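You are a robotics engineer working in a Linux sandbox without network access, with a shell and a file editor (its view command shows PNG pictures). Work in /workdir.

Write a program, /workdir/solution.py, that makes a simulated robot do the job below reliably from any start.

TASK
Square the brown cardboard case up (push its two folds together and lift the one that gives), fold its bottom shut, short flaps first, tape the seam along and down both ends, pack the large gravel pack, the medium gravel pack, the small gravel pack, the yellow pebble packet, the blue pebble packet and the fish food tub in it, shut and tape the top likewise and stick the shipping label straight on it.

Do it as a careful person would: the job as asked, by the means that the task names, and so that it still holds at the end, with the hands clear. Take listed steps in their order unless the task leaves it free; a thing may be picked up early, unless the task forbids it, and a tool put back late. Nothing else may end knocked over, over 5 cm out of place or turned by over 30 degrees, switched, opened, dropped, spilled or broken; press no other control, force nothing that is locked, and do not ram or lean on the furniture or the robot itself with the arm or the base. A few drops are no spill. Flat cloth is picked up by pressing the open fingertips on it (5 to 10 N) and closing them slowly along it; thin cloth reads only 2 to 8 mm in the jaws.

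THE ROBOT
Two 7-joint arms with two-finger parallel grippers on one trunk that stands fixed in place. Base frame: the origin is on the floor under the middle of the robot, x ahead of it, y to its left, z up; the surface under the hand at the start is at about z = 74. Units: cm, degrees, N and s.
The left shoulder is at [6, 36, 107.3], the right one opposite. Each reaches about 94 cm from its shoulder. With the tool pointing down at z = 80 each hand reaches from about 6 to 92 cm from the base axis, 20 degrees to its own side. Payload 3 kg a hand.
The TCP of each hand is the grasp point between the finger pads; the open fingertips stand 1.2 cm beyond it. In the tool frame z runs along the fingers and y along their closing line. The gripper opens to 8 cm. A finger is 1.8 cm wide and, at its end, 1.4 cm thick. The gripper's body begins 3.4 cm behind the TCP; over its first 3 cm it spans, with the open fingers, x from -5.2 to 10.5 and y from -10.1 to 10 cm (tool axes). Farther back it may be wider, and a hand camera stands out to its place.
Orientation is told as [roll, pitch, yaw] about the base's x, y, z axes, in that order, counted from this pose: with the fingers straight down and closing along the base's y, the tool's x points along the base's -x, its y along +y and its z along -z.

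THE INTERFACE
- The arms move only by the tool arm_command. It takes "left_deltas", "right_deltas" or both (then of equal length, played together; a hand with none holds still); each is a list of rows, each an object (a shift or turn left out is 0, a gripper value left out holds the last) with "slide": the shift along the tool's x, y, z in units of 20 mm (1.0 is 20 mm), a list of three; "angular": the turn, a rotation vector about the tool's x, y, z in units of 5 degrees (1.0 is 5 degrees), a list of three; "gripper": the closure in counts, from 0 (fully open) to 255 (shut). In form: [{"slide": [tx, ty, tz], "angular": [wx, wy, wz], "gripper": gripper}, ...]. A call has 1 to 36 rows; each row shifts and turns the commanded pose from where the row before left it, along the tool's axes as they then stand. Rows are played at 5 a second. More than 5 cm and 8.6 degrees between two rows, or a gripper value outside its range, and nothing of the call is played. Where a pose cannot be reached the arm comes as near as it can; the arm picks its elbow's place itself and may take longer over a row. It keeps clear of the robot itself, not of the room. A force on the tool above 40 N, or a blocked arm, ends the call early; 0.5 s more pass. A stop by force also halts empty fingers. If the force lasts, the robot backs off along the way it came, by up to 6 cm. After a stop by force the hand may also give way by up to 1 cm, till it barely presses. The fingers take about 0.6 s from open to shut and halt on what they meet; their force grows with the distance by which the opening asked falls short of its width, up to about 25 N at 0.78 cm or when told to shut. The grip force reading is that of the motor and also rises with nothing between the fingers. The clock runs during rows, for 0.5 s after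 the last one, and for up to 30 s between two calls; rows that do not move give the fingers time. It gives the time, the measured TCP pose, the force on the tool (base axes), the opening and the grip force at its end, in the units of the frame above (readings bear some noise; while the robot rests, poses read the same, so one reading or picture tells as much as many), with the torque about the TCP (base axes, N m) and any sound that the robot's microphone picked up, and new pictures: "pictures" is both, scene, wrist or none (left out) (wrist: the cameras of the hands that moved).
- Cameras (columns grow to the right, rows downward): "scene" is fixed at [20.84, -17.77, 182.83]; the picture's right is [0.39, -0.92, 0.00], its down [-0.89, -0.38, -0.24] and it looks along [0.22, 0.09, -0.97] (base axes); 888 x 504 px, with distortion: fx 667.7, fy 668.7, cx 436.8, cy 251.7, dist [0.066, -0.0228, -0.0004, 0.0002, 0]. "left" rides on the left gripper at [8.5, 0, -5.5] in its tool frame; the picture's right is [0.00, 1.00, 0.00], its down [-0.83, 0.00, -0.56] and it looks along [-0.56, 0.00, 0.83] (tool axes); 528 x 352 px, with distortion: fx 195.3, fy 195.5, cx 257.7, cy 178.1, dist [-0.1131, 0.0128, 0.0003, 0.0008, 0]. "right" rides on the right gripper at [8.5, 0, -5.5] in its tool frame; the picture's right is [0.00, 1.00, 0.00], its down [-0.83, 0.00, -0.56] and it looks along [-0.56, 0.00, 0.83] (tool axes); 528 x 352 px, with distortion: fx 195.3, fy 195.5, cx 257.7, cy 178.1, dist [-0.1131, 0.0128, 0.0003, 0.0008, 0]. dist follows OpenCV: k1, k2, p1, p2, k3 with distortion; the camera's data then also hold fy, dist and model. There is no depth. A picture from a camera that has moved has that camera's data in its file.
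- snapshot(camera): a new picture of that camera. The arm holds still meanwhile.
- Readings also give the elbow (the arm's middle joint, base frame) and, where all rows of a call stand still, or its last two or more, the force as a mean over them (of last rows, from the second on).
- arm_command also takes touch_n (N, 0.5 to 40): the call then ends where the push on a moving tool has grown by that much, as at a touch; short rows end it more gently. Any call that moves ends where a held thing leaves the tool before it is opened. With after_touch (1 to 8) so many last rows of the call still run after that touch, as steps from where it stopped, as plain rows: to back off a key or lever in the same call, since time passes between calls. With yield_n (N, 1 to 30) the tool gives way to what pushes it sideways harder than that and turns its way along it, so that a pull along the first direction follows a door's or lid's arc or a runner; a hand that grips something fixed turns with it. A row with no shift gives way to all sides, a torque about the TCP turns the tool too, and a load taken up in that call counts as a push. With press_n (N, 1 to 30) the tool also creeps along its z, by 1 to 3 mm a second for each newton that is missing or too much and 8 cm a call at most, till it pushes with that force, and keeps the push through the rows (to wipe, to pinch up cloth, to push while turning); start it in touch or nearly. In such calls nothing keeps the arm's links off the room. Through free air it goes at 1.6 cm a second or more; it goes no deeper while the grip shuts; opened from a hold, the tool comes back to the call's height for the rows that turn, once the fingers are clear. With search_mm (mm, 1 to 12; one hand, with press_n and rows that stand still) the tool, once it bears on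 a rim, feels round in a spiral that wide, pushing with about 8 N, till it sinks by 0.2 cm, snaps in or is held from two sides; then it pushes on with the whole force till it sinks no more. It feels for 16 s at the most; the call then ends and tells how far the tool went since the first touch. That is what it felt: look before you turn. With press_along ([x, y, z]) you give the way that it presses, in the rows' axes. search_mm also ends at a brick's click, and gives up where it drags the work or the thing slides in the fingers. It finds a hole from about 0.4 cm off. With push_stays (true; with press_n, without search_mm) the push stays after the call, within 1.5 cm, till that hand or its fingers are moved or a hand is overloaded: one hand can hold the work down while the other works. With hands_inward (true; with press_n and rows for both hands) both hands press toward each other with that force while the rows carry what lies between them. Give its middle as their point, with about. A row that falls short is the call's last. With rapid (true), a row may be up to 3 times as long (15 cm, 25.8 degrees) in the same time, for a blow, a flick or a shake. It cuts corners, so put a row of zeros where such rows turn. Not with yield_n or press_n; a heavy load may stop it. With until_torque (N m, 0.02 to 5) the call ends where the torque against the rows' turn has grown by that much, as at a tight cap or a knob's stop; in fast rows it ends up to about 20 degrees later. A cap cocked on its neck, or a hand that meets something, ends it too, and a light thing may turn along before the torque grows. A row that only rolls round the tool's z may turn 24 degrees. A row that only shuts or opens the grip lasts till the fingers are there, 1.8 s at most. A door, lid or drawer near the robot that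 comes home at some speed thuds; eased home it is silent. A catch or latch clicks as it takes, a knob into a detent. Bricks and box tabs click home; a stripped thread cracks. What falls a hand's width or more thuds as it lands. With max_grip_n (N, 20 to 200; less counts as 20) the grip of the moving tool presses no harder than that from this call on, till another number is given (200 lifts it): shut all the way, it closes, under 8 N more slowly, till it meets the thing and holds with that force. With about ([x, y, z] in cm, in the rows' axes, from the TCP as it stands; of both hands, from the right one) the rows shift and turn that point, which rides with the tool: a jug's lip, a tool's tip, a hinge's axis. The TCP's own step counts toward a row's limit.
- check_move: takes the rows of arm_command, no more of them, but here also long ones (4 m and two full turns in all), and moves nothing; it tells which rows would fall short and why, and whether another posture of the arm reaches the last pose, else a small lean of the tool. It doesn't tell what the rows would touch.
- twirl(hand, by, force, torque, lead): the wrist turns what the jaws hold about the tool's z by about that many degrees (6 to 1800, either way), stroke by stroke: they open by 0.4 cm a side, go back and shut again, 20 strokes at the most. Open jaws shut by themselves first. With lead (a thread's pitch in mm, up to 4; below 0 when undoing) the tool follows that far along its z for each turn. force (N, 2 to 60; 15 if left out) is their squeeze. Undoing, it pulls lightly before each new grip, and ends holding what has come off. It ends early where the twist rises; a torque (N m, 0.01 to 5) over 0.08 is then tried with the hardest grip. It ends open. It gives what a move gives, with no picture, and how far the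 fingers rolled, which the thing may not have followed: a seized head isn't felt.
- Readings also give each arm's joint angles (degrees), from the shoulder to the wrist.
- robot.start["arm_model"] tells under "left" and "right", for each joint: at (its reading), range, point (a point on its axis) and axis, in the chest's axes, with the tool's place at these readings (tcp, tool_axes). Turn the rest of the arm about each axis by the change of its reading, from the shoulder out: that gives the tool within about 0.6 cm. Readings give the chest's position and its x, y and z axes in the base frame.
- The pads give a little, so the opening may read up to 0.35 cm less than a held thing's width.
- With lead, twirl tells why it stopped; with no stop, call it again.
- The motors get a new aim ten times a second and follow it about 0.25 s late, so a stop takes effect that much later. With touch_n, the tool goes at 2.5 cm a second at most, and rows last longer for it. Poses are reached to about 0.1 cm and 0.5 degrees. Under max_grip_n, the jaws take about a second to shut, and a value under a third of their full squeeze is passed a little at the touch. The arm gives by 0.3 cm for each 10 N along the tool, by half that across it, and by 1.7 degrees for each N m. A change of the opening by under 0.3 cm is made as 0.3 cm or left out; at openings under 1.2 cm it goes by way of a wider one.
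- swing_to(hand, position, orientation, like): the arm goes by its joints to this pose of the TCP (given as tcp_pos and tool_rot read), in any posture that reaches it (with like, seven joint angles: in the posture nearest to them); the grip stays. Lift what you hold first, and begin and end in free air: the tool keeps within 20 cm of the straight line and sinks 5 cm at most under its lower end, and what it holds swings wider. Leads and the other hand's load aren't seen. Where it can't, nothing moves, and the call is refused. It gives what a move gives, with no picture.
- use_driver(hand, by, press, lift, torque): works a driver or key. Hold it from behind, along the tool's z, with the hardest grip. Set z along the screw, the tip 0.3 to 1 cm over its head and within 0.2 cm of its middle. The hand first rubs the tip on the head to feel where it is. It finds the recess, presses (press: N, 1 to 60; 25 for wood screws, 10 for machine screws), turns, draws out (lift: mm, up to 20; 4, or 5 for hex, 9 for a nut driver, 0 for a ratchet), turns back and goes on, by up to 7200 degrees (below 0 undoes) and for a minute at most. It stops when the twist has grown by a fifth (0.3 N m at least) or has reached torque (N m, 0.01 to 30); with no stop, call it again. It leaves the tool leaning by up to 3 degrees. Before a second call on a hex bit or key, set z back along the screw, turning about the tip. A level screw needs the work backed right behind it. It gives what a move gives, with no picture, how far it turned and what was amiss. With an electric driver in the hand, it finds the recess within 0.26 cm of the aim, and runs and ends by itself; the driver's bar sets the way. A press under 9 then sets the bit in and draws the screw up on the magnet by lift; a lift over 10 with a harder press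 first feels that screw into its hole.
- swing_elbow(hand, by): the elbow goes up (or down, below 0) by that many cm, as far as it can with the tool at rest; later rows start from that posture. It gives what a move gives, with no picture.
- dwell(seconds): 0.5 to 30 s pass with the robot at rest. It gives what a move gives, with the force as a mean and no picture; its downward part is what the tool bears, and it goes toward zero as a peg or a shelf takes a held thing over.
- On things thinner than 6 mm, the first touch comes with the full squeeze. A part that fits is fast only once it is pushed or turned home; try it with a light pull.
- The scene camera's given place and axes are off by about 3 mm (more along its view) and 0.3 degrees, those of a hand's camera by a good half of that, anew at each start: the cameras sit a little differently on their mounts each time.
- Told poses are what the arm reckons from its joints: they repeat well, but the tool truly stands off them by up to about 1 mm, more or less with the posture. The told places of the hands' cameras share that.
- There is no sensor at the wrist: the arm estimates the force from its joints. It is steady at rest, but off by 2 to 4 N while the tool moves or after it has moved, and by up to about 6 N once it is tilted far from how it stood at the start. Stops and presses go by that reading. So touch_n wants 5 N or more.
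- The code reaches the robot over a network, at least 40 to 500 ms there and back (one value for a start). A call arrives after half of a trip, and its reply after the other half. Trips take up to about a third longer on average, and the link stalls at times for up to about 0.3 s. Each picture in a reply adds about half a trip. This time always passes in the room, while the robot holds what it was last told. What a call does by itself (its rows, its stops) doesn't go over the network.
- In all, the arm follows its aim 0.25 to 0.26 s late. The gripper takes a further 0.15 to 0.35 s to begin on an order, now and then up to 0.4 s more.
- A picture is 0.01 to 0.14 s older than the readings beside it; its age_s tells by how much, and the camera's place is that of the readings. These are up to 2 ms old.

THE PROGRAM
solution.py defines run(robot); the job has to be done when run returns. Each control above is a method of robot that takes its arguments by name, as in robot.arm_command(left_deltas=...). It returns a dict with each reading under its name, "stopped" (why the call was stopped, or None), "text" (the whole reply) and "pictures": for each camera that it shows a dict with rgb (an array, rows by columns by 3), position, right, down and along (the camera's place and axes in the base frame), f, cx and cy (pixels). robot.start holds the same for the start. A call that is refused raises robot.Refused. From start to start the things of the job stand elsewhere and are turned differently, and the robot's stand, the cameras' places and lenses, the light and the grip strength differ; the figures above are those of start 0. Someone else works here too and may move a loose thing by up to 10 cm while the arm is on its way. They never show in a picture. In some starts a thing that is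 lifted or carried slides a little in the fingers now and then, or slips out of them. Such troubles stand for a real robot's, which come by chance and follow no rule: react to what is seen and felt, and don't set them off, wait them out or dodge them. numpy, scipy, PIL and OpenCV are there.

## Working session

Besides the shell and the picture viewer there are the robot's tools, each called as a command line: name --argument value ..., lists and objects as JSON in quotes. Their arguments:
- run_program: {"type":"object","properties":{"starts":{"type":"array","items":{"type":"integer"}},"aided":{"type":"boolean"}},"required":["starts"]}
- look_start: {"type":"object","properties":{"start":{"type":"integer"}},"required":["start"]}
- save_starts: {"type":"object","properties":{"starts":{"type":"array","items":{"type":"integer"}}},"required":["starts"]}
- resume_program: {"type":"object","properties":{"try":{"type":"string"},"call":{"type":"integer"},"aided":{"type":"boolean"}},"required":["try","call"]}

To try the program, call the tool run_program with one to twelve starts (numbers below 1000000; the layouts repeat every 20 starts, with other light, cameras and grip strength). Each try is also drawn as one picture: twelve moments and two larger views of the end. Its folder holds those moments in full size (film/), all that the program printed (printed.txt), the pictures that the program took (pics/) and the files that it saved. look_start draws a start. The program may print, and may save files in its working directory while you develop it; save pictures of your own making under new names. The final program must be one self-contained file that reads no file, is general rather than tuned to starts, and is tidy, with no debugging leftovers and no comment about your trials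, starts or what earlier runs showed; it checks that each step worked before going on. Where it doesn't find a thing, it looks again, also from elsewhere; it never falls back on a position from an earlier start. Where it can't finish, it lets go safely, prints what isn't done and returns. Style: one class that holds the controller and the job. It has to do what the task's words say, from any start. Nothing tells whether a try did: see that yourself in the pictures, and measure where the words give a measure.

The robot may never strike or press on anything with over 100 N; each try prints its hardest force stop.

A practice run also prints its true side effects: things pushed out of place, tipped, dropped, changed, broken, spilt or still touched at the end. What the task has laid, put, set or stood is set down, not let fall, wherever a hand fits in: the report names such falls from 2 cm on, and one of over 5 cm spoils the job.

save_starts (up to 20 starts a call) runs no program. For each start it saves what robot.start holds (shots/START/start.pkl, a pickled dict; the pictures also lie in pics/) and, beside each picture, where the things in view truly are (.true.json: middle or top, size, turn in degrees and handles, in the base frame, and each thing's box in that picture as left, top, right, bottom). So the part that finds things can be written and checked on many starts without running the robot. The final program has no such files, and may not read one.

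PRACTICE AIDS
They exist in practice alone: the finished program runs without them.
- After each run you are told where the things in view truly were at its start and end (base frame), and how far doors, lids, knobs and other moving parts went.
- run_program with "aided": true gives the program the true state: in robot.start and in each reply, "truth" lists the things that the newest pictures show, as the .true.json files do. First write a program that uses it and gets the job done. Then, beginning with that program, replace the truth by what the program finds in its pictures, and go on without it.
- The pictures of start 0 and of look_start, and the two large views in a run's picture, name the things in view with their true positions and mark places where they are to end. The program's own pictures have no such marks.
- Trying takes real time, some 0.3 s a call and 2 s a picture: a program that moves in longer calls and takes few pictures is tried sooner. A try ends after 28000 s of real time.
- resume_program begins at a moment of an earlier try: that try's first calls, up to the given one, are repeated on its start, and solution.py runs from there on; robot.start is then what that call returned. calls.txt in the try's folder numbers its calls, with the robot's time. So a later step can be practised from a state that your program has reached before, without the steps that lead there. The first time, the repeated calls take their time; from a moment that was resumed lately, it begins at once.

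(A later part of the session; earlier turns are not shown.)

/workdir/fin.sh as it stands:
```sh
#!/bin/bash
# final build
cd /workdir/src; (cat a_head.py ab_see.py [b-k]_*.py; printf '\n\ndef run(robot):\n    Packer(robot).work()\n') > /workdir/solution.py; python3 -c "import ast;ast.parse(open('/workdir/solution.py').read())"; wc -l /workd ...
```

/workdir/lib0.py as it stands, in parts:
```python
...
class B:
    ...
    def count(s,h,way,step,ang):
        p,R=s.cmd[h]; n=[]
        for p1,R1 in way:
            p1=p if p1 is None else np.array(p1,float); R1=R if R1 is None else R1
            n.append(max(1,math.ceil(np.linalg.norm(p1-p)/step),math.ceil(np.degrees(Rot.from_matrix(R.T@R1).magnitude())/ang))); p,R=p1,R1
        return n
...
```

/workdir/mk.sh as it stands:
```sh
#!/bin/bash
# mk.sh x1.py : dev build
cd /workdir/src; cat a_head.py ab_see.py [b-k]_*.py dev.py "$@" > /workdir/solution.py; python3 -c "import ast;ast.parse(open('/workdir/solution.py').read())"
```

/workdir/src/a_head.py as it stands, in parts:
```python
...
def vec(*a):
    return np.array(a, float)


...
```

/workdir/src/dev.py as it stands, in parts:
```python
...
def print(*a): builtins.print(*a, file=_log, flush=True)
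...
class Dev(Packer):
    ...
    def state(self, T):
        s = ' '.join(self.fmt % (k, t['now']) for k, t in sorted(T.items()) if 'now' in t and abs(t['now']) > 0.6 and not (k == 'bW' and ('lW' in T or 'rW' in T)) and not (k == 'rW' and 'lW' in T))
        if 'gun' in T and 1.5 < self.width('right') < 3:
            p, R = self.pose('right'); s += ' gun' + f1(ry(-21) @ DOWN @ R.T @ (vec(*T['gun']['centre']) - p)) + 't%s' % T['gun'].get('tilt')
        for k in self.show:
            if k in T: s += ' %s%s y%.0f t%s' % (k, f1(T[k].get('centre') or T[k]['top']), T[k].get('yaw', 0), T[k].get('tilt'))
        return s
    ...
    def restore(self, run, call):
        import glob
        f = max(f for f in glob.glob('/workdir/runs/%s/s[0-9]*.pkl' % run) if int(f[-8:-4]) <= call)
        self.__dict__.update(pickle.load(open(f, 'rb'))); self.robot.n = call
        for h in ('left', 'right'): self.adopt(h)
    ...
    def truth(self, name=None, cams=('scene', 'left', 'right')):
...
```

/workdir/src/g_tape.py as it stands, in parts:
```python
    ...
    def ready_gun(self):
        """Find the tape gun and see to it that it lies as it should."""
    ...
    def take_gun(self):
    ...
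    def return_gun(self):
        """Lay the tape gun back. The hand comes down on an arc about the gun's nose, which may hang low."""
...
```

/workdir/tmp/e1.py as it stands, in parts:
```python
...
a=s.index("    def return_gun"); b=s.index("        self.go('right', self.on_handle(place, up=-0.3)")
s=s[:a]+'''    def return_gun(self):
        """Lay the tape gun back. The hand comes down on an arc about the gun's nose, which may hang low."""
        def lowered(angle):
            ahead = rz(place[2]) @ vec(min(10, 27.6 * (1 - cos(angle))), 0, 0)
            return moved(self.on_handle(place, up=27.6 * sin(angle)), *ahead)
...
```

```bash
cd /workdir && cat > src/x18.py <<'EOF'
def main(b):
    b.restore('118_start48', 189); b.gun_place = tuple(b.gun); b.verbose = True; b.show = ('gun',)
    print(b.state(b.truth(None, ('right', 'scene'))), b.gun_place)
    b.return_gun(); b.verbose = False
    b.ready_gun(); print(vec(*b.gun) - b.gun_place)
    b.take_gun(); b.verbose = True; b.return_gun(); b.verbose = False
    b.ready_gun(); print(vec(*b.gun) - b.gun_place)
EOF
./mk.sh x18.py; sed -n 1,85p src/g_tape.py; sed -n 144,260p src/g_tape.py
```

```text
    # ---- taping ----

    @staticmethod
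    def on_handle(gun, back=0.0, up=0.0):
        """The grasp of the lying tape gun, slanted so that the handle's end bears on the hand."""
        return tool_at(gun, (-3.2, -1.7, 2.9 + up), ry(-21) @ DOWN, (0, 0, back))

    def topple_gun(self, stance):
        """Take the tape gun, which stands on edge, by its roll and tip it over: onto its right side,
        unless that takes it far from its place."""
        roll, pitch, _ = stance
        hub = local(self.gun, gun_at(self.gun, stance)[0][1].mean(axis=0))
        way = sin(roll) if sin(roll) * local(self.gun, (*self.gun_place[:2], TABLE))[1] > -8 else -sin(roll)
        foot = vec(0, 2.4 * way, 0)

        def hand(back, tilt=0.0):
            return tool_at(self.gun, foot + rx(-tilt * way) @ (hub - foot), rx(-tilt * way) @ ry(pitch) @ DOWN, (0, 0, 3.8 + back))

        self.swing('right', hand(12))
        self.go('right', hand(4), grip=OPEN, step=2)
        if self.go('right', hand(0), step=0.5, touch_n=12):
            raise Trouble('the fingers came down on the tape gun')
        self.grip('right', SHUT)
        self.go('right', *[hand(0, tilt) for tilt in (10, 20, 30, 38, 45)], step=0.7, turn=3)
        self.grip('right', closure(7))
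        self.go('right', hand(4, 45), moved(hand(6, 45), 0, 0, 12), step=1.5)

    def relay_gun(self, roll):
        """Lift the tape gun by the end of its handle until it hangs, and lay it in its place, right side up."""
        def hand(site, roll, rise, lean=0.0, lift=0.0):
            return tool_at(site, (15 - 28 * cos(rise), -1.7 * cos(roll), 2.9 + 27 * sin(rise) + lift),
                           ry(-lean) @ rz(roll) @ DOWN)

        gun, place = self.gun, self.gun_place
        self.swing('right', hand(gun, roll, 0, lift=12))
        self.go('right', hand(gun, roll, 0, lift=4), grip=closure(6))
        self.go('right', hand(gun, roll, 0), step=0.5, touch_n=12)
        self.grip('right', SHUT)
        if not self.holds_gun():
            raise Trouble('the tape gun is not in the fingers')
        self.go('right', *[hand(gun, roll, rise) for rise in (15, 30, 45, 60)], hand(gun, roll, 60, lift=7), step=2)
        over = hand(place, 0, 60, lift=9)[0]
        yaws = np.linspace(wrap(gun[2] + roll + 25) - 25, place[2], 4)
        self.go('right', *[(over, rz(yaw) @ DOWN) for yaw in yaws], hand(place, 0, 70, 45, 6), step=2, turn=6)
        self.go('right', *[hand(place, 0, rise, 0.65 * rise) for rise in (70, 60, 45, 30, 15, 5)], step=1.5)
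        self.go('right', hand(place, 0, 0, lift=-0.3), step=0.5, touch_n=10)
        self.grip('right', closure(5))
        self.go('right', hand(place, 0, 0, lift=14), step=2)
        self.gun = place

    def ready_gun(self):
        """Find the tape gun and see to it that it lies as it should."""
        for _ in range(4):
            stance = self.find_gun()
            roll = stance[0]
            self.gun_place = self.gun_place or tuple(self.gun)
            if abs(roll) == 90:
                self.topple_gun(stance)
            elif roll or abs(wrap(self.gun[2] - self.gun_place[2])) > 45:
                self.relay_gun(roll)
            else:
                return
        raise Trouble('the tape gun does not lie as it should')

    def take_gun(self):
        gun = self.gun
        self.swing('right', self.on_handle(gun, 12, 14), [-35, 0, 0, 125, 0, 55, -45])
        self.go('right', self.on_handle(gun, 12), self.on_handle(gun, 4), grip=OPEN)
        self.confirm('tape gun', ('right',), vivid, lambda p: placed(p, GUN), gun, 0.14, 2.0)
        if self.go('right', self.on_handle(gun), step=0.5, touch_n=12):
            raise Trouble('the fingers met the tape gun too early')
        self.grip('right', SHUT)
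        if not self.holds_gun():
            raise Trouble('the tape gun is not in the fingers')
        self.go('right', self.on_handle(gun, up=3), step=0.7)
        self.go('right', self.on_handle(gun, up=24), step=2)

    def check_gun(self):
        sag = gun_sag(self.look('right')[0], self.pose('right'))
        if sag is None or abs(sag) > 1.3:
            raise Trouble('the tape gun does not sit right in the fingers')
        self.sag, self.unloaded = sag, self.force('right')

    def return_gun(self):
    def run_tape(self, top):
        """Run a strip up the left end, along the seam and down the right end, while the left hand steadies the case."""
        roller, end = functools.partial(self.roller, top), HALF_LENGTH

        def steady(x, z):
            return tool_at(self.site, (x, 8, top + z), rz(-30) @ ry(-55) @ DOWN, (0.9, 0, TIP))

        def corner(angle, radius, slope):
            return roller(end - 0.3 + radius * cos(angle), radius * sin(angle) - 0.3, slope)

        self.go('right', roller(-14, 7, 55), step=3, turn=6)
        self.check_gun()
        self.go('left', steady(-6.3, 8), steady(-6.3, 1), step=2, grip=SHUT)
        self.go('left', steady(-6.3, -0.9), step=0.2)
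        self.go('right', roller(10, 6, 70), roller(15, 2, 82), roller(15, -5, 83), step=2, turn=5)
        y = self.bear_on(lambda y: roller(y, -5, 83), end, end - 1, -0.4)
        y = self.bear_on(lambda y: roller(y, -3, 79), y, end - 1, -0.4)
        self.go('right', roller(y, -1, 68), step=0.4, turn=2)
        self.go('right', corner(0, 0.7, 62), corner(30, 1, 58), corner(60, 1, 55), corner(90, 0.85, 55), step=0.3, turn=3)
        z = 0.55
        for y in (10.5, 9, 7, 3, -1, -5, -9):
            z = self.bear_on(lambda z: roller(y, z, 50), z, -0.3, -0.2)
        self.go('right', roller(-12, z, 50), step=1)
        # The left hand moves into the line of the push that is to come.
        self.go('left', steady(-6.3, 1.2), steady(-0.5, 1.2), step=0.7)
        self.go('left', steady(-0.5, -0.8), step=0.2)
        self.go('right', roller(-end - 1, 1, 40), roller(-end - 2, 0, 25), roller(-end - 2, -1, 12), step=0.7, turn=5)
        y = -end - 1.4
        for z in (-1.3, -3.4, -5.5):
            y = self.bear_on(lambda y: roller(y, z, 12), y, 0.3 - end, 0.15)
        self.go('right', roller(-end - 3, -5, 20), roller(-17, 3, 45), roller(-17, 8, 55), step=1)
        self.go('left', steady(-0.5, 10), step=2)

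    def holds_gun(self):
        return 1.7 < self.width('right') < 2.7

    def use_gun(self, top, works):
        """Do the works with the tape gun and lay it back. If it shifts in the fingers or leaves them, take it anew."""
        def use():
            self.take_gun()
            while works:
                works[0](top)
                works.pop(0)
            self.return_gun()
            self.ready_gun()
            if np.any(abs(wrap(vec(*self.gun) - self.gun_place)) > (3, 3, 20)):
                raise Trouble('the tape gun is not back in its place')

        def recover():
            if self.tack in works:
                self.shift('left', 0, 0, 1, step=0.3)
                self.adopt('left')
                self.go('left', self.on_seam(top - 0.5), step=0.2)
            else:
                self.rise('left', TABLE + top + 10)
            self.let_go_right()
            self.ready_gun()

        self.ready_gun()
        self.retry(use, 7, recover)

    def let_go_right(self):
        if self.holds_gun():
            self.rise('right', self.ALOFT)
            self.return_gun()
        else:
            self.back_out('right')

    def seal(self, top, shut, state):
        """Tape the end that is up. shut() closes its flaps and leaves the left hand on them."""
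        bare = 2 * HALF_LENGTH
        for _ in range(3):
            if bare > HALF_LENGTH:
                shut()
                self.use_gun(top, [self.tack, self.run_tape])
            else:
                self.over_seam(top)
                self.use_gun(top, [self.run_tape])
            bare, legs = tape_lengths(self.find_case(**state), self.site, top)
            print('Tape: %.1f cm of the seam are bare, and it runs %.1f and %.1f cm down the ends.' % (bare, *legs))
            if bare <= 0.5 and min(legs) >= 5:
                return
        raise Trouble('the tape does not cover the seam and both ends')
```

resume_program --try "118_start48" --call 189 --aided true

```text
start 48: the program ran to its end; ended at 433 s after 37 calls; force stops 0; side effects: none; picture: runs/120_start48/film.png
truly, at the start (base frame, cm): large gravel pack middle [51.2, 24.1, 76.3], turned -96.0 degrees; brown cardboard case inside top [59.5, -10.0, 82.3], turned -90.0 degrees; medium gravel pack middle [59.5, 23.5, 76.0], turned -93.0 degrees; small gravel pack middle [67.8, 23.0, 75.8], turned -90.0 degrees; yellow pebble packet middle [51.9, 34.7, 75.7], turned -92.0 degrees; blue pebble packet middle [60.2, 34.2, 75.7], turned -97.0 degrees; fish food tub middle [68.5, 33.7, 76.3], turned -94.0 degrees; shipping label middle [81.5, -45.0, 81.5], turned -90.0 degrees; brown cardboard case back bottom flap middle [55.0, -26.0, 75.0], turned to 0.0 degrees (shut 90.0, open 0.0); brown cardboard case front bottom flap middle [55.0, -10.0, 74.1], turned to 0.0 degrees (shut 90.0, open 0.0); brown cardboard case left bottom flap middle [55.3, -6.0, 74.8], turned to 0.0 degrees (shut 90.0, open 0.0); brown cardboard case back wall middle [64.0, -26.0, 75.0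], turned to 178.0 degrees (shut 90.0, open 0.0); brown cardboard case left wall middle [64.0, -6.0, 74.8], turned to 2.0 degrees (shut 90.0, open 0.0); brown cardboard case back top flap middle [73.1, -26.0, 75.0], turned to 0.0 degrees (shut 90.0, open 0.0); brown cardboard case front top flap middle [73.0, -10.0, 74.1], turned to 0.0 degrees (shut 90.0, open 0.0); brown cardboard case left top flap middle [72.7, -6.0, 74.8], turned to 0.0 degrees (shut 90.0, open 0.0)
truly, at the end (base frame, cm): brown cardboard case middle [44.7, -15.0, 87.0], turned -92.0 degrees; large gravel pack middle [51.2, 24.1, 76.3], turned -96.0 degrees; brown cardboard case inside top [52.9, -15.3, 91.5], turned -92.0 degrees; medium gravel pack middle [59.5, 23.5, 76.0], turned -93.0 degrees; small gravel pack middle [67.8, 23.0, 75.8], turned -90.0 degrees; yellow pebble packet middle [51.9, 34.7, 75.7], turned -92.0 degrees; blue pebble packet middle [60.2, 34.2, 75.7], turned -97.0 degrees; fish food tub middle [68.5, 33.7, 76.3], turned -94.0 degrees; shipping label middle [81.5, -45.0, 81.5], turned -90.0 degrees; brown cardboard case front bottom flap middle [48.8, -15.1, 92.0], turned to 90.4 degrees (shut 90.0, open 0.0); brown cardboard case back bottom flap middle [57.0, -15.7, 92.0], turned to 90.2 degrees (shut 90.0, open 0.0); brown cardboard case left bottom flap middle [53.1, -7.3, 91.5], turned to 93.0 degrees (shut 90.0, open 0.0); brown cardboard case right bottom flap middle [52.7, -23.5, 91.5], turned to 92.8 degrees (shut 90.0, open 0.0); brown cardboard case back wall middle [61.0, -15.9, 87.0], turned to 91.2 degrees (shut 90.0, open 0.0); brown cardboard case left wall middle [53.3, -3.3, 87.0], turned to 88.8 degrees (shut 90.0, open 0.0); brown cardboard case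 right wall middle [52.4, -27.6, 87.0], turned to 88.8 degrees (shut 90.0, open 0.0)
truly, parts that move: brown cardboard case back bottom flap turns from 90 (shut) to 0 (open) degrees: 0 at the start, 0 to 90.2 on the way, 90.2 at the end; brown cardboard case front bottom flap turns from 90 (shut) to 0 (open) degrees: 0 at the start, 0 to 90.4 on the way, 90.4 at the end; brown cardboard case left bottom flap turns from 90 (shut) to 0 (open) degrees: 0 at the start, 0 to 93 on the way, 93 at the end; brown cardboard case back wall turns from 90 (shut) to 0 (open) degrees: 178 at the start, 91.2 to 178 on the way, 91.2 at the end; brown cardboard case left wall turns from 90 (shut) to 0 (open) degrees: 2 at the start, 2 to 88.8 on the way, 88.8 at the end; brown cardboard case back top flap turns from 90 (shut) to 0 (open) degrees: 0 at the start, 0 to 0 on the way, 0 at the end; brown cardboard case front top flap turns from 90 (shut) to 0 (open) degrees: 0 at the start, 0 to 0 on the way, 0 at the end; brown cardboard case left top flap turns from 90 (shut) to 0 (open) degrees: 0 at the start, 0 to 0 on the way, 0 at the end
```

```bash
cd /workdir && cut -c1-220 runs/120_start48/printed.txt | head -60; cut -c1-200 runs/120_start48/log.txt 2>/dev/null | head -80
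```

```text
  truth None t=365 bB=90 fB=90 lB=93 lW=89 rB=93 gun(14.6 -1.2 1.2)t91 gun(53.7 -38.0 103.8) y88 t91
bB=90 fB=90 lB=93 lW=89 rB=93 gun(14.6 -1.2 1.2)t91 gun(53.7 -38.0 103.8) y88 t91 (np.float64(64.53330667433612), np.float64(-57.123055696331896), np.float64(10.599846610511822))
return_gu:1008 R(71.5 -57.5 102.8) F(-1 1 -5) w2.19 bB=90 fB=90 lB=93 lW=89 rB=93 gun(10.0 1.7 -11.2)t53 gun(80.9 -54.0 91.5) y10 t53 
return_gu:1009 R(61.8 -59.5 79.1) F(-1 -1 0) w2.21 bB=90 fB=90 lB=93 lW=89 rB=93 gun(14.7 1.8 3.9)t13 gun(75.9 -55.0 83.1) y11 t13 
return_gu:1010 R(61.7 -59.5 76.8) F(-2 0 0) w2.21 bB=90 fB=90 lB=93 lW=89 rB=93 gun(14.2 1.7 5.5)t19 gun(75.3 -55.2 82.5) y11 t19 
return_gu:1011 R(61.6 -59.5 76.8) F(-2 0 -2) w4.03 bB=90 fB=90 lB=93 lW=89 rB=93 gun(75.6 -56.3 79.5) y9 t53 
return_gu:1012 R(59.7 -59.9 82.6) F(-2 0 0) bB=90 fB=90 lB=93 lW=89 rB=93 gun(75.6 -56.6 78.7) y6 t49 
return_gu:1013 R(57.4 -60.2 102.1) F(0 0 -1) bB=90 fB=90 lB=93 lW=89 rB=93 
c206 tape gun(76.8 -56.4 4.6) (0, 0, 2.9) err(nan nan nan) q0.41 
[12.26  0.74 -5.99]
c211 confirm tape gun (1.3 0.8 3.0) q0.58 err (1.2 0.2 -1.4)
return_gu:1008 R(71.5 -57.6 102.7) F(-1 0 -6) w2.50 bB=90 fB=90 lB=93 lW=89 rB=93 gun(2.8 0.9 0.0)t0 gun(74.0 -56.2 102.7) y-5 t0 
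return_gu:1009 R(61.7 -59.5 78.7) F(0 0 -4) w2.50 bB=90 fB=90 lB=93 lW=89 rB=93 gun(2.7 0.9 0.0)t0 gun(64.2 -58.2 78.7) y-5 t0 
return_gu:1010 R(61.7 -59.4 76.8) F(-2 1 -4) w2.50 bB=90 fB=90 lB=93 lW=89 rB=93 gun(2.8 1.0 0.1)t0 gun(64.2 -58.0 76.9) y-5 t0 touch
return_gu:1011 R(61.7 -59.4 76.8) F(-1 1 -1) w3.98 bB=90 fB=90 lB=93 lW=89 rB=93 gun(64.2 -58.0 76.9) y-5 t0 
return_gu:1012 R(59.6 -59.8 82.5) F(-1 0 0) bB=90 fB=90 lB=93 lW=89 rB=93 gun(64.2 -58.0 76.9) y-5 t0 
return_gu:1013 R(57.4 -60.2 102.1) F(-1 0 -3) bB=90 fB=90 lB=93 lW=89 rB=93 
c226 tape gun(64.6 -58.2 -4.8) (0, 0, 2.9) err(nan nan nan) q0.58 
[  0.08  -1.06 -15.42]
confirm  tape 1.5/0.58
```

View /workdir/runs/120_start48/film.png

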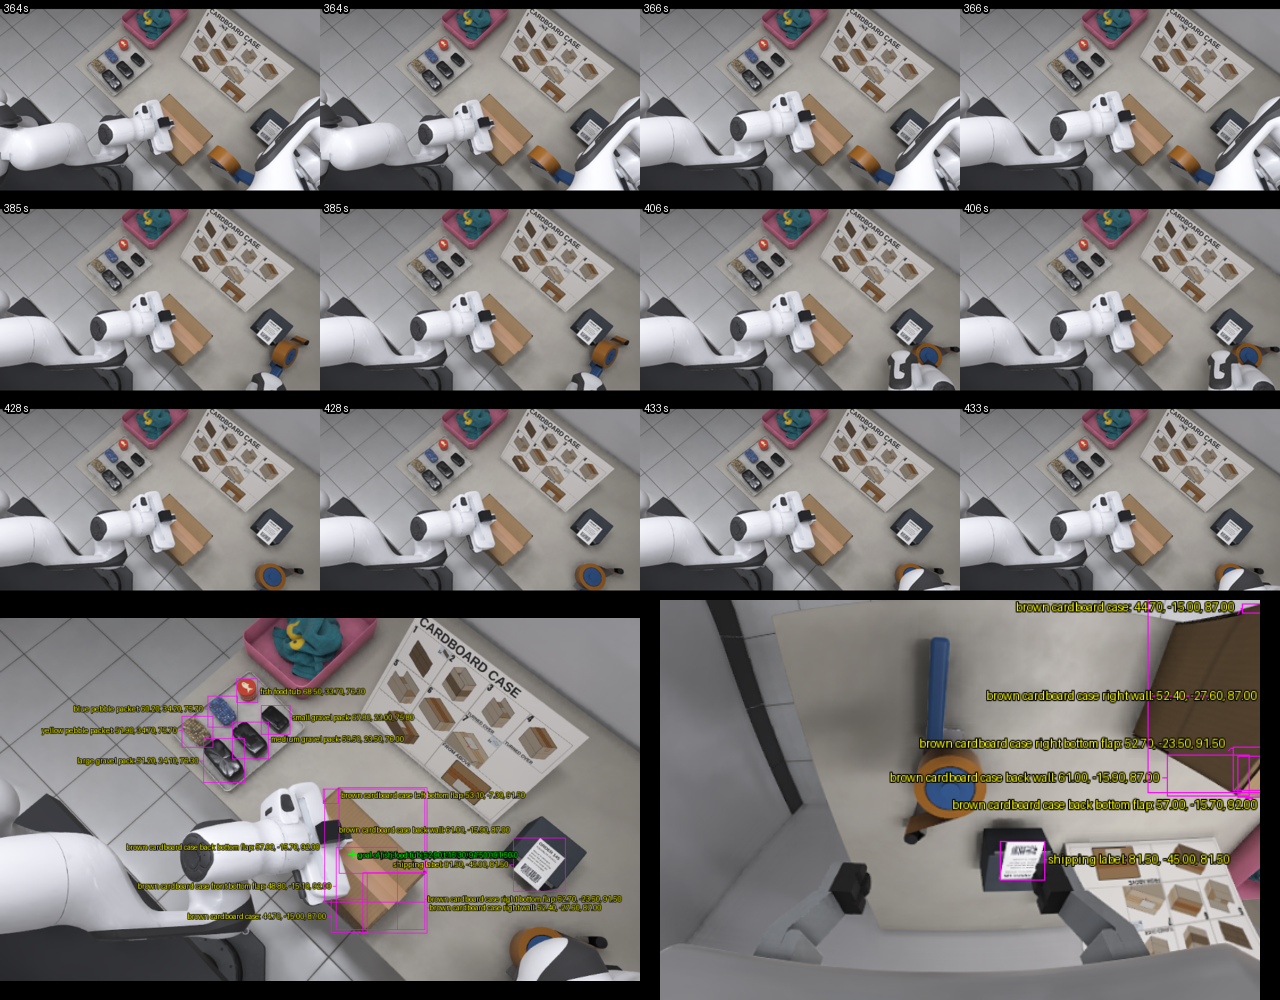

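```bash
cd /workdir && ./fin.sh && python3 - <<'EOF'
import ast,re
src=open('solution.py').read()
t=ast.parse(src)
defs=[n.name for n in ast.walk(t) if isinstance(n,(ast.FunctionDef,ast.ClassDef))]
names=[n.id for n in ast.walk(t) if isinstance(n,ast.Name) and isinstance(n.ctx,ast.Load)]+[n.attr for n in ast.walk(t) if isinstance(n,ast.Attribute) and isinstance(n.ctx,ast.Load)]
print('unused defs',[d for d in defs if d not in names and not d.startswith('__')])
top=[]
for n in t.body:
    if isinstance(n,ast.Assign):
        for x in ast.walk(n):
            if isinstance(x,ast.Name) and isinstance(x.ctx,ast.Store): top.append(x.id)
    if isinstance(n,(ast.Import,ast.ImportFrom)):
        top+= [(a.asname or a.name) for a in n.names]
print('unused top',[d for d in top if d not in names])
attrs={n.attr for n in ast.walk(t) if isinstance(n,ast.Attribute) and isinstance(n.ctx,ast.Store)}
print('unused attrs',[a for a in attrs if a not in names])
for f in ast.walk(t):
    if isinstance(f,ast.FunctionDef):
        st={x.id for x in ast.walk(f) if isinstance(x,ast.Name) and isinstance(x.ctx,ast.Store)}|{a.arg for a in f.args.args}
        ld={x.id for x in ast.walk(f) if isinstance(x,ast.Name) and isinstance(x.ctx,ast.Load)}
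        u=st-ld-{'_','self'}
        if u: print(f.name,u)
for i,l in enumerate(src.split('\n'),1):
    if len(l)>130: print(i,len(l),l[:80])
print([src[:m.start()].count('\n') for m in re.finditer(r'\n\n\n\n',src)])
EOF
sed -n 1,330p solution.py
```

```text
1486 /workdir/solution.py
unused defs ['unit']
unused top []
unused attrs []
934 131             return tool_at(self.gun, foot + rx(-tilt * way) @ (hub - foot), rx(-
[403]
"""Make up a cardboard case, pack it, tape it and label it with a two-armed robot.

Units are cm, degrees, N and s. A pose is a pair (position, rotation matrix of the tool).
A site is (x, y, yaw): a frame that lies on the table top.
"""
import contextlib
import functools
import itertools
import math

import cv2
import numpy as np
from scipy.optimize import minimize
from scipy.spatial.transform import Rotation

TABLE = 74.0
DOWN = np.diag([-1.0, 1.0, -1.0])   # the tool with its fingers straight down
SIDES = (('left', 1), ('right', -1))
OPEN, SHUT = 0, 255
TIP = 1.2                           # the fingertips' distance beyond the TCP
HALF_LENGTH, HALF_WIDTH, HEIGHT = 12.3, 8.3, 10.3   # the made-up case, outside
TRAY_FLOOR = 0.4
LABEL = (9.6, 6.4)
FEEDER_TOP = 7.5


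class Trouble(Exception):
    """A step of the job did not work."""


class Short(Trouble):
    """An arm could not reach its aim."""


def vec(*a):
    return np.array(a, float)


def unit(v):
    return np.asarray(v, float) / np.linalg.norm(v)


def sin(a):
    return math.sin(math.radians(a))


def cos(a):
    return math.cos(math.radians(a))


def tan(a):
    return math.tan(math.radians(a))


def rx(a):
    return np.array([[1, 0, 0], [0, cos(a), -sin(a)], [0, sin(a), cos(a)]])


def ry(a):
    return np.array([[cos(a), 0, sin(a)], [0, 1, 0], [-sin(a), 0, cos(a)]])


def rz(a):
    return np.array([[cos(a), -sin(a), 0], [sin(a), cos(a), 0], [0, 0, 1]])


def ramp(t, a, b):
    return min(1.0, max(0.0, (t - a) / (b - a)))


def wrap(a, period=360):
    return (a + period / 2) % period - period / 2


def angle_between(a, b):
    return math.degrees(Rotation.from_matrix(a.T @ b).magnitude())


def world(site, p):
    """A point given in a site's frame, in the base frame."""
    return vec(site[0], site[1], TABLE) + rz(site[2]) @ np.asarray(p, float)


def local(site, p):
    return rz(-site[2]) @ (np.asarray(p, float) - vec(site[0], site[1], TABLE))


def tool_at(site, p, rot, point=(0, 0, 0)):
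    """The pose that puts a point of the tool at p, with p and rot given in a site's frame."""
    return world(site, np.asarray(p, float) - rot @ np.asarray(point, float)), rz(site[2]) @ rot


def closure(opening):
    return round(255 * (1 - min(opening, 8.0) / 8))


def moved(pose, *shift):
    return pose[0] + vec(*shift), pose[1]

# ---- shapes: lists of convex parts, each given by its corners ----

def block(xs, ys, zs):
    return np.array(list(itertools.product(xs, ys, zs)), float)


def drum(x, y, radius, zs):
    return np.array([(x + radius * cos(a), y + radius * sin(a), z) for a in range(0, 360, 20) for z in zs])


def placed(site, parts):
    turn, origin = rz(site[2]).T, vec(site[0], site[1], TABLE)
    return [part @ turn + origin for part in parts]


def case_shape(turns, bottom, top, shear=0.0):
    """The case after so many quarter turns about its length (0: upright, 2: bottom up).
    bottom and top are the angles of the short and the long flaps, 90 when shut."""
    x, y, z = HALF_WIDTH - 0.1, HALF_LENGTH - 0.1, 5.0
    parts = [block((-x, x), (-y, y), (-z,))] if bottom[1] > 80 else []
    for s in (1, -1):
        parts += [block((s * x,), (-y, y), (-z, z)), block((-x, x), (s * y,), (-z, z))]
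        for end, (short, long) in ((1, top), (-1, bottom)):
            parts.append(np.array([(u, s * (y - r * sin(short)), end * (z - 0.3 + r * cos(short)))
                                   for u in (0.2 - x, x - 0.2) for r in (0, 8)]))
            parts.append(np.array([(s * (x - r * sin(long)), v, end * (z + r * cos(long)))
                                   for v in (0.2 - y, y - 0.2) for r in (0, 8)]))
    turn = ry(90 * turns) @ np.array([[cos(shear), 0, 0], [sin(shear), 1, 0], [0, 0, 1]])
    return [part @ turn.T + vec(0, 0, MIDDLE[turns]) for part in parts]


def pillow(size):
    """A pack with rounded edges that lies on the tray."""
    ball = np.array([p / np.linalg.norm(p) for p in block(*[(-1, 0, 1)] * 3) if p.any()])
    core = block(*[(1 - side / 2, side / 2 - 1) for side in size]) + vec(0, 0, TRAY_FLOOR + size[2] / 2)
    return [(core[:, None] + ball).reshape(-1, 3)]


MIDDLE = (5.15, 8.3, 13.0, 8.3)     # the height of the case's middle after 0 to 3 quarter turns
FLAT = [block((-13, 13), (-40.35, -0.15), (0.1, 0.6))]     # from the middle of its left fold
GUN = [block((-15.3, -1), (-2.85, -0.55), (1.5, 4.3)), drum(3.8, 0.85, 5.35, (0.5, 5.3))]
FEEDER = [block((-2.4, 9.4), (-6, 6), (0, FEEDER_TOP - 0.1))]   # from the middle of the label on it


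# How the tape gun can rest: its roll about the handle, its pitch and the height of its middle. It belongs in the first.
STANCES = ((0, 0, 2.9), (180, 0, 2.9), (90, -6.6, 4.6), (-90, -20, 4.8), (-90, 48, 8.7))


def gun_at(site, stance):
    """The coloured parts of the tape gun, and the plate that hides some of them when it is upturned."""
    roll, pitch, height = stance
    plate = [np.array([(-3.7, -3.2, 0), (-3.7, 2, 0), (6.8, 2, 0), (14.2, -5.2, 0), (4.4, -5.4, 0)])] * (roll == 180)
    parts = GUN + [drum(14.1, -5.05, 1.2, (0.5, 5.3))] * (abs(roll) == 90)
    return tuple(placed(site, [(part - vec(0, 0, 2.9)) @ (ry(pitch) @ rx(roll)).T + vec(0, 0, height) for part in group])
                 for group in (parts, plate))


def label_shape(z):
    return [block((-LABEL[0] / 2, LABEL[0] / 2), (-LABEL[1] / 2, LABEL[1] / 2), (z,))]


def feeder_at(site):
    return placed(site, FEEDER), placed(site, label_shape(FEEDER_TOP))


# ---- vision ----
# A view is a picture without its distortion. Its tone holds, per pixel, how much redder, bluer and
# brighter than the table it is (as logarithms). Evidence is a map from -1 (not the thing) to 1 (the thing).

def make_view(picture, pose, opening):
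    lens = np.array([[picture['f'], 0, picture['cx']], [0, picture['fy'], picture['cy']], [0, 0, 1]])
    plain, size = np.array([[200, 0, 360], [0, 200, 225], [0, 0, 1.0]]), (720, 450)
    maps = cv2.initUndistortRectifyMap(lens, np.array(picture['dist']), None, plain, size, cv2.CV_32FC1)
    rgb = np.log(cv2.remap(cv2.GaussianBlur(picture['rgb'].astype(np.float32), (0, 0), 0.6), *maps, cv2.INTER_LINEAR) + 3)
    view = {'eye': vec(*picture['position']), 'lens': plain @ np.array([picture[k] for k in ('right', 'down', 'along')]),
            'tone': np.dstack([rgb[..., 0] - rgb[..., 1], rgb[..., 2] - rgb[..., 1], rgb[..., 1]]),
            'seen': cv2.remap(np.ones(picture['rgb'].shape[:2], np.float32), *maps, cv2.INTER_LINEAR) > 0.99}
    hand = [block((-2.2, 2.2), (-11, 11), (-3.5, -5))]
    for s in (1, -1):
        inner = s * (opening / 2 - 0.2)
        hand.append(np.vstack([block((-1.0, 1.1), (inner, inner + s * 1.8), (-1.2, 1.3)),
                               block((-1.0, 1.1), (inner + s * 0.6, inner + s * 3.2), (-3.4,))]))
    view['seen'] &= outline(view, [part @ pose[1].T + pose[0] for part in hand]) == 0
    return view


def pixels(view, points):
    p = (np.asarray(points, float) - view['eye']) @ view['lens'].T
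    return p[..., :2] / np.maximum(p[..., 2:], 0.5)


def outline(view, parts, holes=()):
    """The mask of the pixels that the parts cover."""
    mask = np.zeros(view['seen'].shape, np.uint8)
    for value, group in ((1, parts), (0, holes)):
        for points in group:
            cv2.fillConvexPoly(mask, cv2.convexHull(np.int32(np.round(16 * pixels(view, points)))), value, shift=4)
    return mask


def sample(view, image, points):
    """The image's values at points in the room; nan where they are not seen."""
    uv = np.float32(pixels(view, points))
    values = cv2.remap(image, uv[..., 0], uv[..., 1], cv2.INTER_LINEAR)
    values[cv2.remap(np.uint8(view['seen']), uv[..., 0], uv[..., 1], cv2.INTER_NEAREST) == 0] = np.nan
    return values


def table_tone(view):
    """The table is the least warm of the large bright areas on the bench."""
    tones = view['tone'][view['seen'] & (outline(view, placed((0, 0, 0), [block((42, 68), (-66, 36), (0,))])) > 0)]
    tones = tones[tones[:, 2] > np.percentile(tones[:, 2], 30)]
    warmth = tones[:, 0] - tones[:, 1]
    return np.median(tones[abs(warmth - np.percentile(warmth, 25)) < 0.1], axis=0)


def table_edge(views):
    """The x at which the tone changes most, all along the bench, away from coloured things."""
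    xs = np.arange(18, 55, 0.25)
    points = np.array([[(x, y, TABLE) for x in xs] for y in range(-70, 36)])
    tone = np.vstack([sample(view, view['tone'], points) for view in views])
    tone[cv2.dilate(np.uint8(np.linalg.norm(tone[..., :2], axis=2) > 0.2), np.ones((1, 9), np.uint8)) > 0] = np.nan
    step = sum(tone[:, 8 - k:len(xs) - k] - tone[:, k:len(xs) - 8 + k] for k in range(4)) * (4, 4, 1)
    strength = [np.linalg.norm(np.median(s[np.isfinite(s[:, 0])], axis=0)) if np.isfinite(s[:, 0]).sum() > 60 else 0
                for s in step.transpose(1, 0, 2)]
    return xs[4 + int(np.argmax(strength))]


def tape_lengths(views, site, top):
    """How much of the seam is bare, and how far the tape runs down the left and the right end."""
    def taped(views, line):
        across = np.array([-5, -4, -1.4, -0.8, 0.8, 1.4, 4, 5])[:, None, None] * vec(1, 0, 0)
        points = placed(site, [line + across])[0]
        tone = np.ma.masked_invalid([sample(view, view['tone'], points) for view in views])
        redder, _, brighter = (tone[:, 2:6].mean(axis=1) - tone[:, [0, 1, 6, 7]].mean(axis=1)).mean(axis=0).filled(1).T
        return (redder > 0.025) & (redder + 0.5 * np.maximum(brighter, 0) > 0.055)

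    bare = 0.5 * np.sum(~taped(views, np.array([(0, y, top) for y in np.arange(-11.5, 11.6, 0.5)])))
    depths = np.arange(1, 7, 0.25)
    legs = [taped([view], np.array([(0, s * HALF_LENGTH, top - d) for d in depths])) for view, s in zip(views, (1, -1))]
    return bare, [1 + 0.25 * leg.sum() for leg in legs]


def gun_sag(view, pose):
    """How far the nose of the held tape gun hangs under its line. The gun pivots on its handle's end,
    so the lower rim of its roll moves along an arc. None if the roll is not seen on that arc."""
    dips = np.arange(-8, 24, 0.2)
    arc = np.array([ry(dip) @ vec(13.5, 6.3, -3.8) + vec(-10.3, 0, 1.4) for dip in dips])
    tone = sample(view, view['tone'], (arc @ (pose[1] @ DOWN @ ry(21)).T + pose[0])[None])[0]
    warmth = np.nan_to_num(tone[:, 0] - tone[:, 1], nan=0.2)
    past = np.flatnonzero((np.maximum.accumulate(warmth) > 0.45) & (warmth < 0.12))
    return 27.6 * sin(dips[past[0]] - 1) if len(past) else None


def changed_points(before, after):
    """At how many points two maps of tones differ, thin edges and a change of the whole light apart."""
    change = np.nan_to_num(after - before - np.nanmedian(after - before, axis=(0, 1)))
    changed = np.uint8(np.linalg.norm(cv2.GaussianBlur(change, (0, 0), 1) * (2, 2, 1), axis=2) > 0.45)
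    return int(cv2.morphologyEx(changed, cv2.MORPH_OPEN, np.ones((5, 5), np.uint8)).sum())


def above(values, level, softness):
    return np.clip((values - level) / softness, -1, 1)


def card(tone):
    return np.minimum(above(tone[..., 0] - tone[..., 1], 0.22, 0.15), above(-tone[..., 1], 0.05, 0.05))


def dark(tone):
    return above(-tone[..., 2], 0.7, 0.3)


def black(tone):
    light = np.exp(tone[..., 2])
    around = cv2.GaussianBlur(cv2.dilate(cv2.GaussianBlur(light, (0, 0), 2), np.ones((25, 25))), (0, 0), 10)
    tint = np.abs(cv2.GaussianBlur(tone, (0, 0), 1.5)[..., :2]).max(axis=-1)
    return np.minimum(above(-light / np.clip(around, 0.45, 1), -0.56, 0.3), above(-tint, -0.3, 0.08))


def white(tone):
    return above(tone[..., 1] - tone[..., 0], -0.2, 0.1)


def vivid(tone):
    return np.maximum(above(tone[..., 0] - tone[..., 1], 0.62, 0.15), above(tone[..., 1] - tone[..., 0], 0.45, 0.3))


def yellow(tone):
    fine, coarse = (cv2.GaussianBlur(tone, (0, 0), blur) for blur in (1.2, 3))
    return np.minimum.reduce([above(fine[..., 0] - fine[..., 1], 0.1, 0.11), above(-fine[..., 1], 0.03, 0.05),
                              above(coarse[..., 1] - coarse[..., 0], -0.36, 0.05)])


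def blue(tone):
    return above(cv2.GaussianBlur(tone[..., 1], (0, 0), 1.0), 0.17, 0.08)


def red(tone):
    return np.minimum(above(tone[..., 0], 0.45, 0.2), above(-tone[..., 1], -0.08, 0.05))


def pink(tone):
    return np.minimum(above(tone[..., 0], 0.3, 0.1), above(tone[..., 1], 0.08, 0.05))


def weigh(views, colour):
    return [(view, np.float32(colour(view['tone']) * view['seen'])) for view in views]


def support(evidence, shape):
    """How much evidence the shape covers. A shape is a list of parts, or parts and holes."""
    parts, holes = shape if isinstance(shape, tuple) else (shape, ())
    total = 0.0
    for view, weights in evidence:
        mask = outline(view, parts, holes)
        total += cv2.mean(weights, mask)[0] * cv2.countNonZero(mask)
    return total


def match(evidence, shape, band):
    """From 0 to 1: how well the shape's outline follows an edge of the evidence."""
    parts, holes = shape if isinstance(shape, tuple) else (shape, ())
    inner, outer, brush = [], [], np.ones((2 * band + 1,) * 2, np.uint8)
    for view, weights in evidence:
        mask = outline(view, parts, holes)
        inner.append(weights[(mask > cv2.erode(mask, brush)) & view['seen']])
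        outer.append(weights[(mask < cv2.dilate(mask, brush)) & view['seen']])
    inner, outer = np.concatenate(inner), np.concatenate(outer)
    return (inner.mean() - outer.mean()) / 2 if min(len(inner), len(outer)) > 50 else 0.0
```

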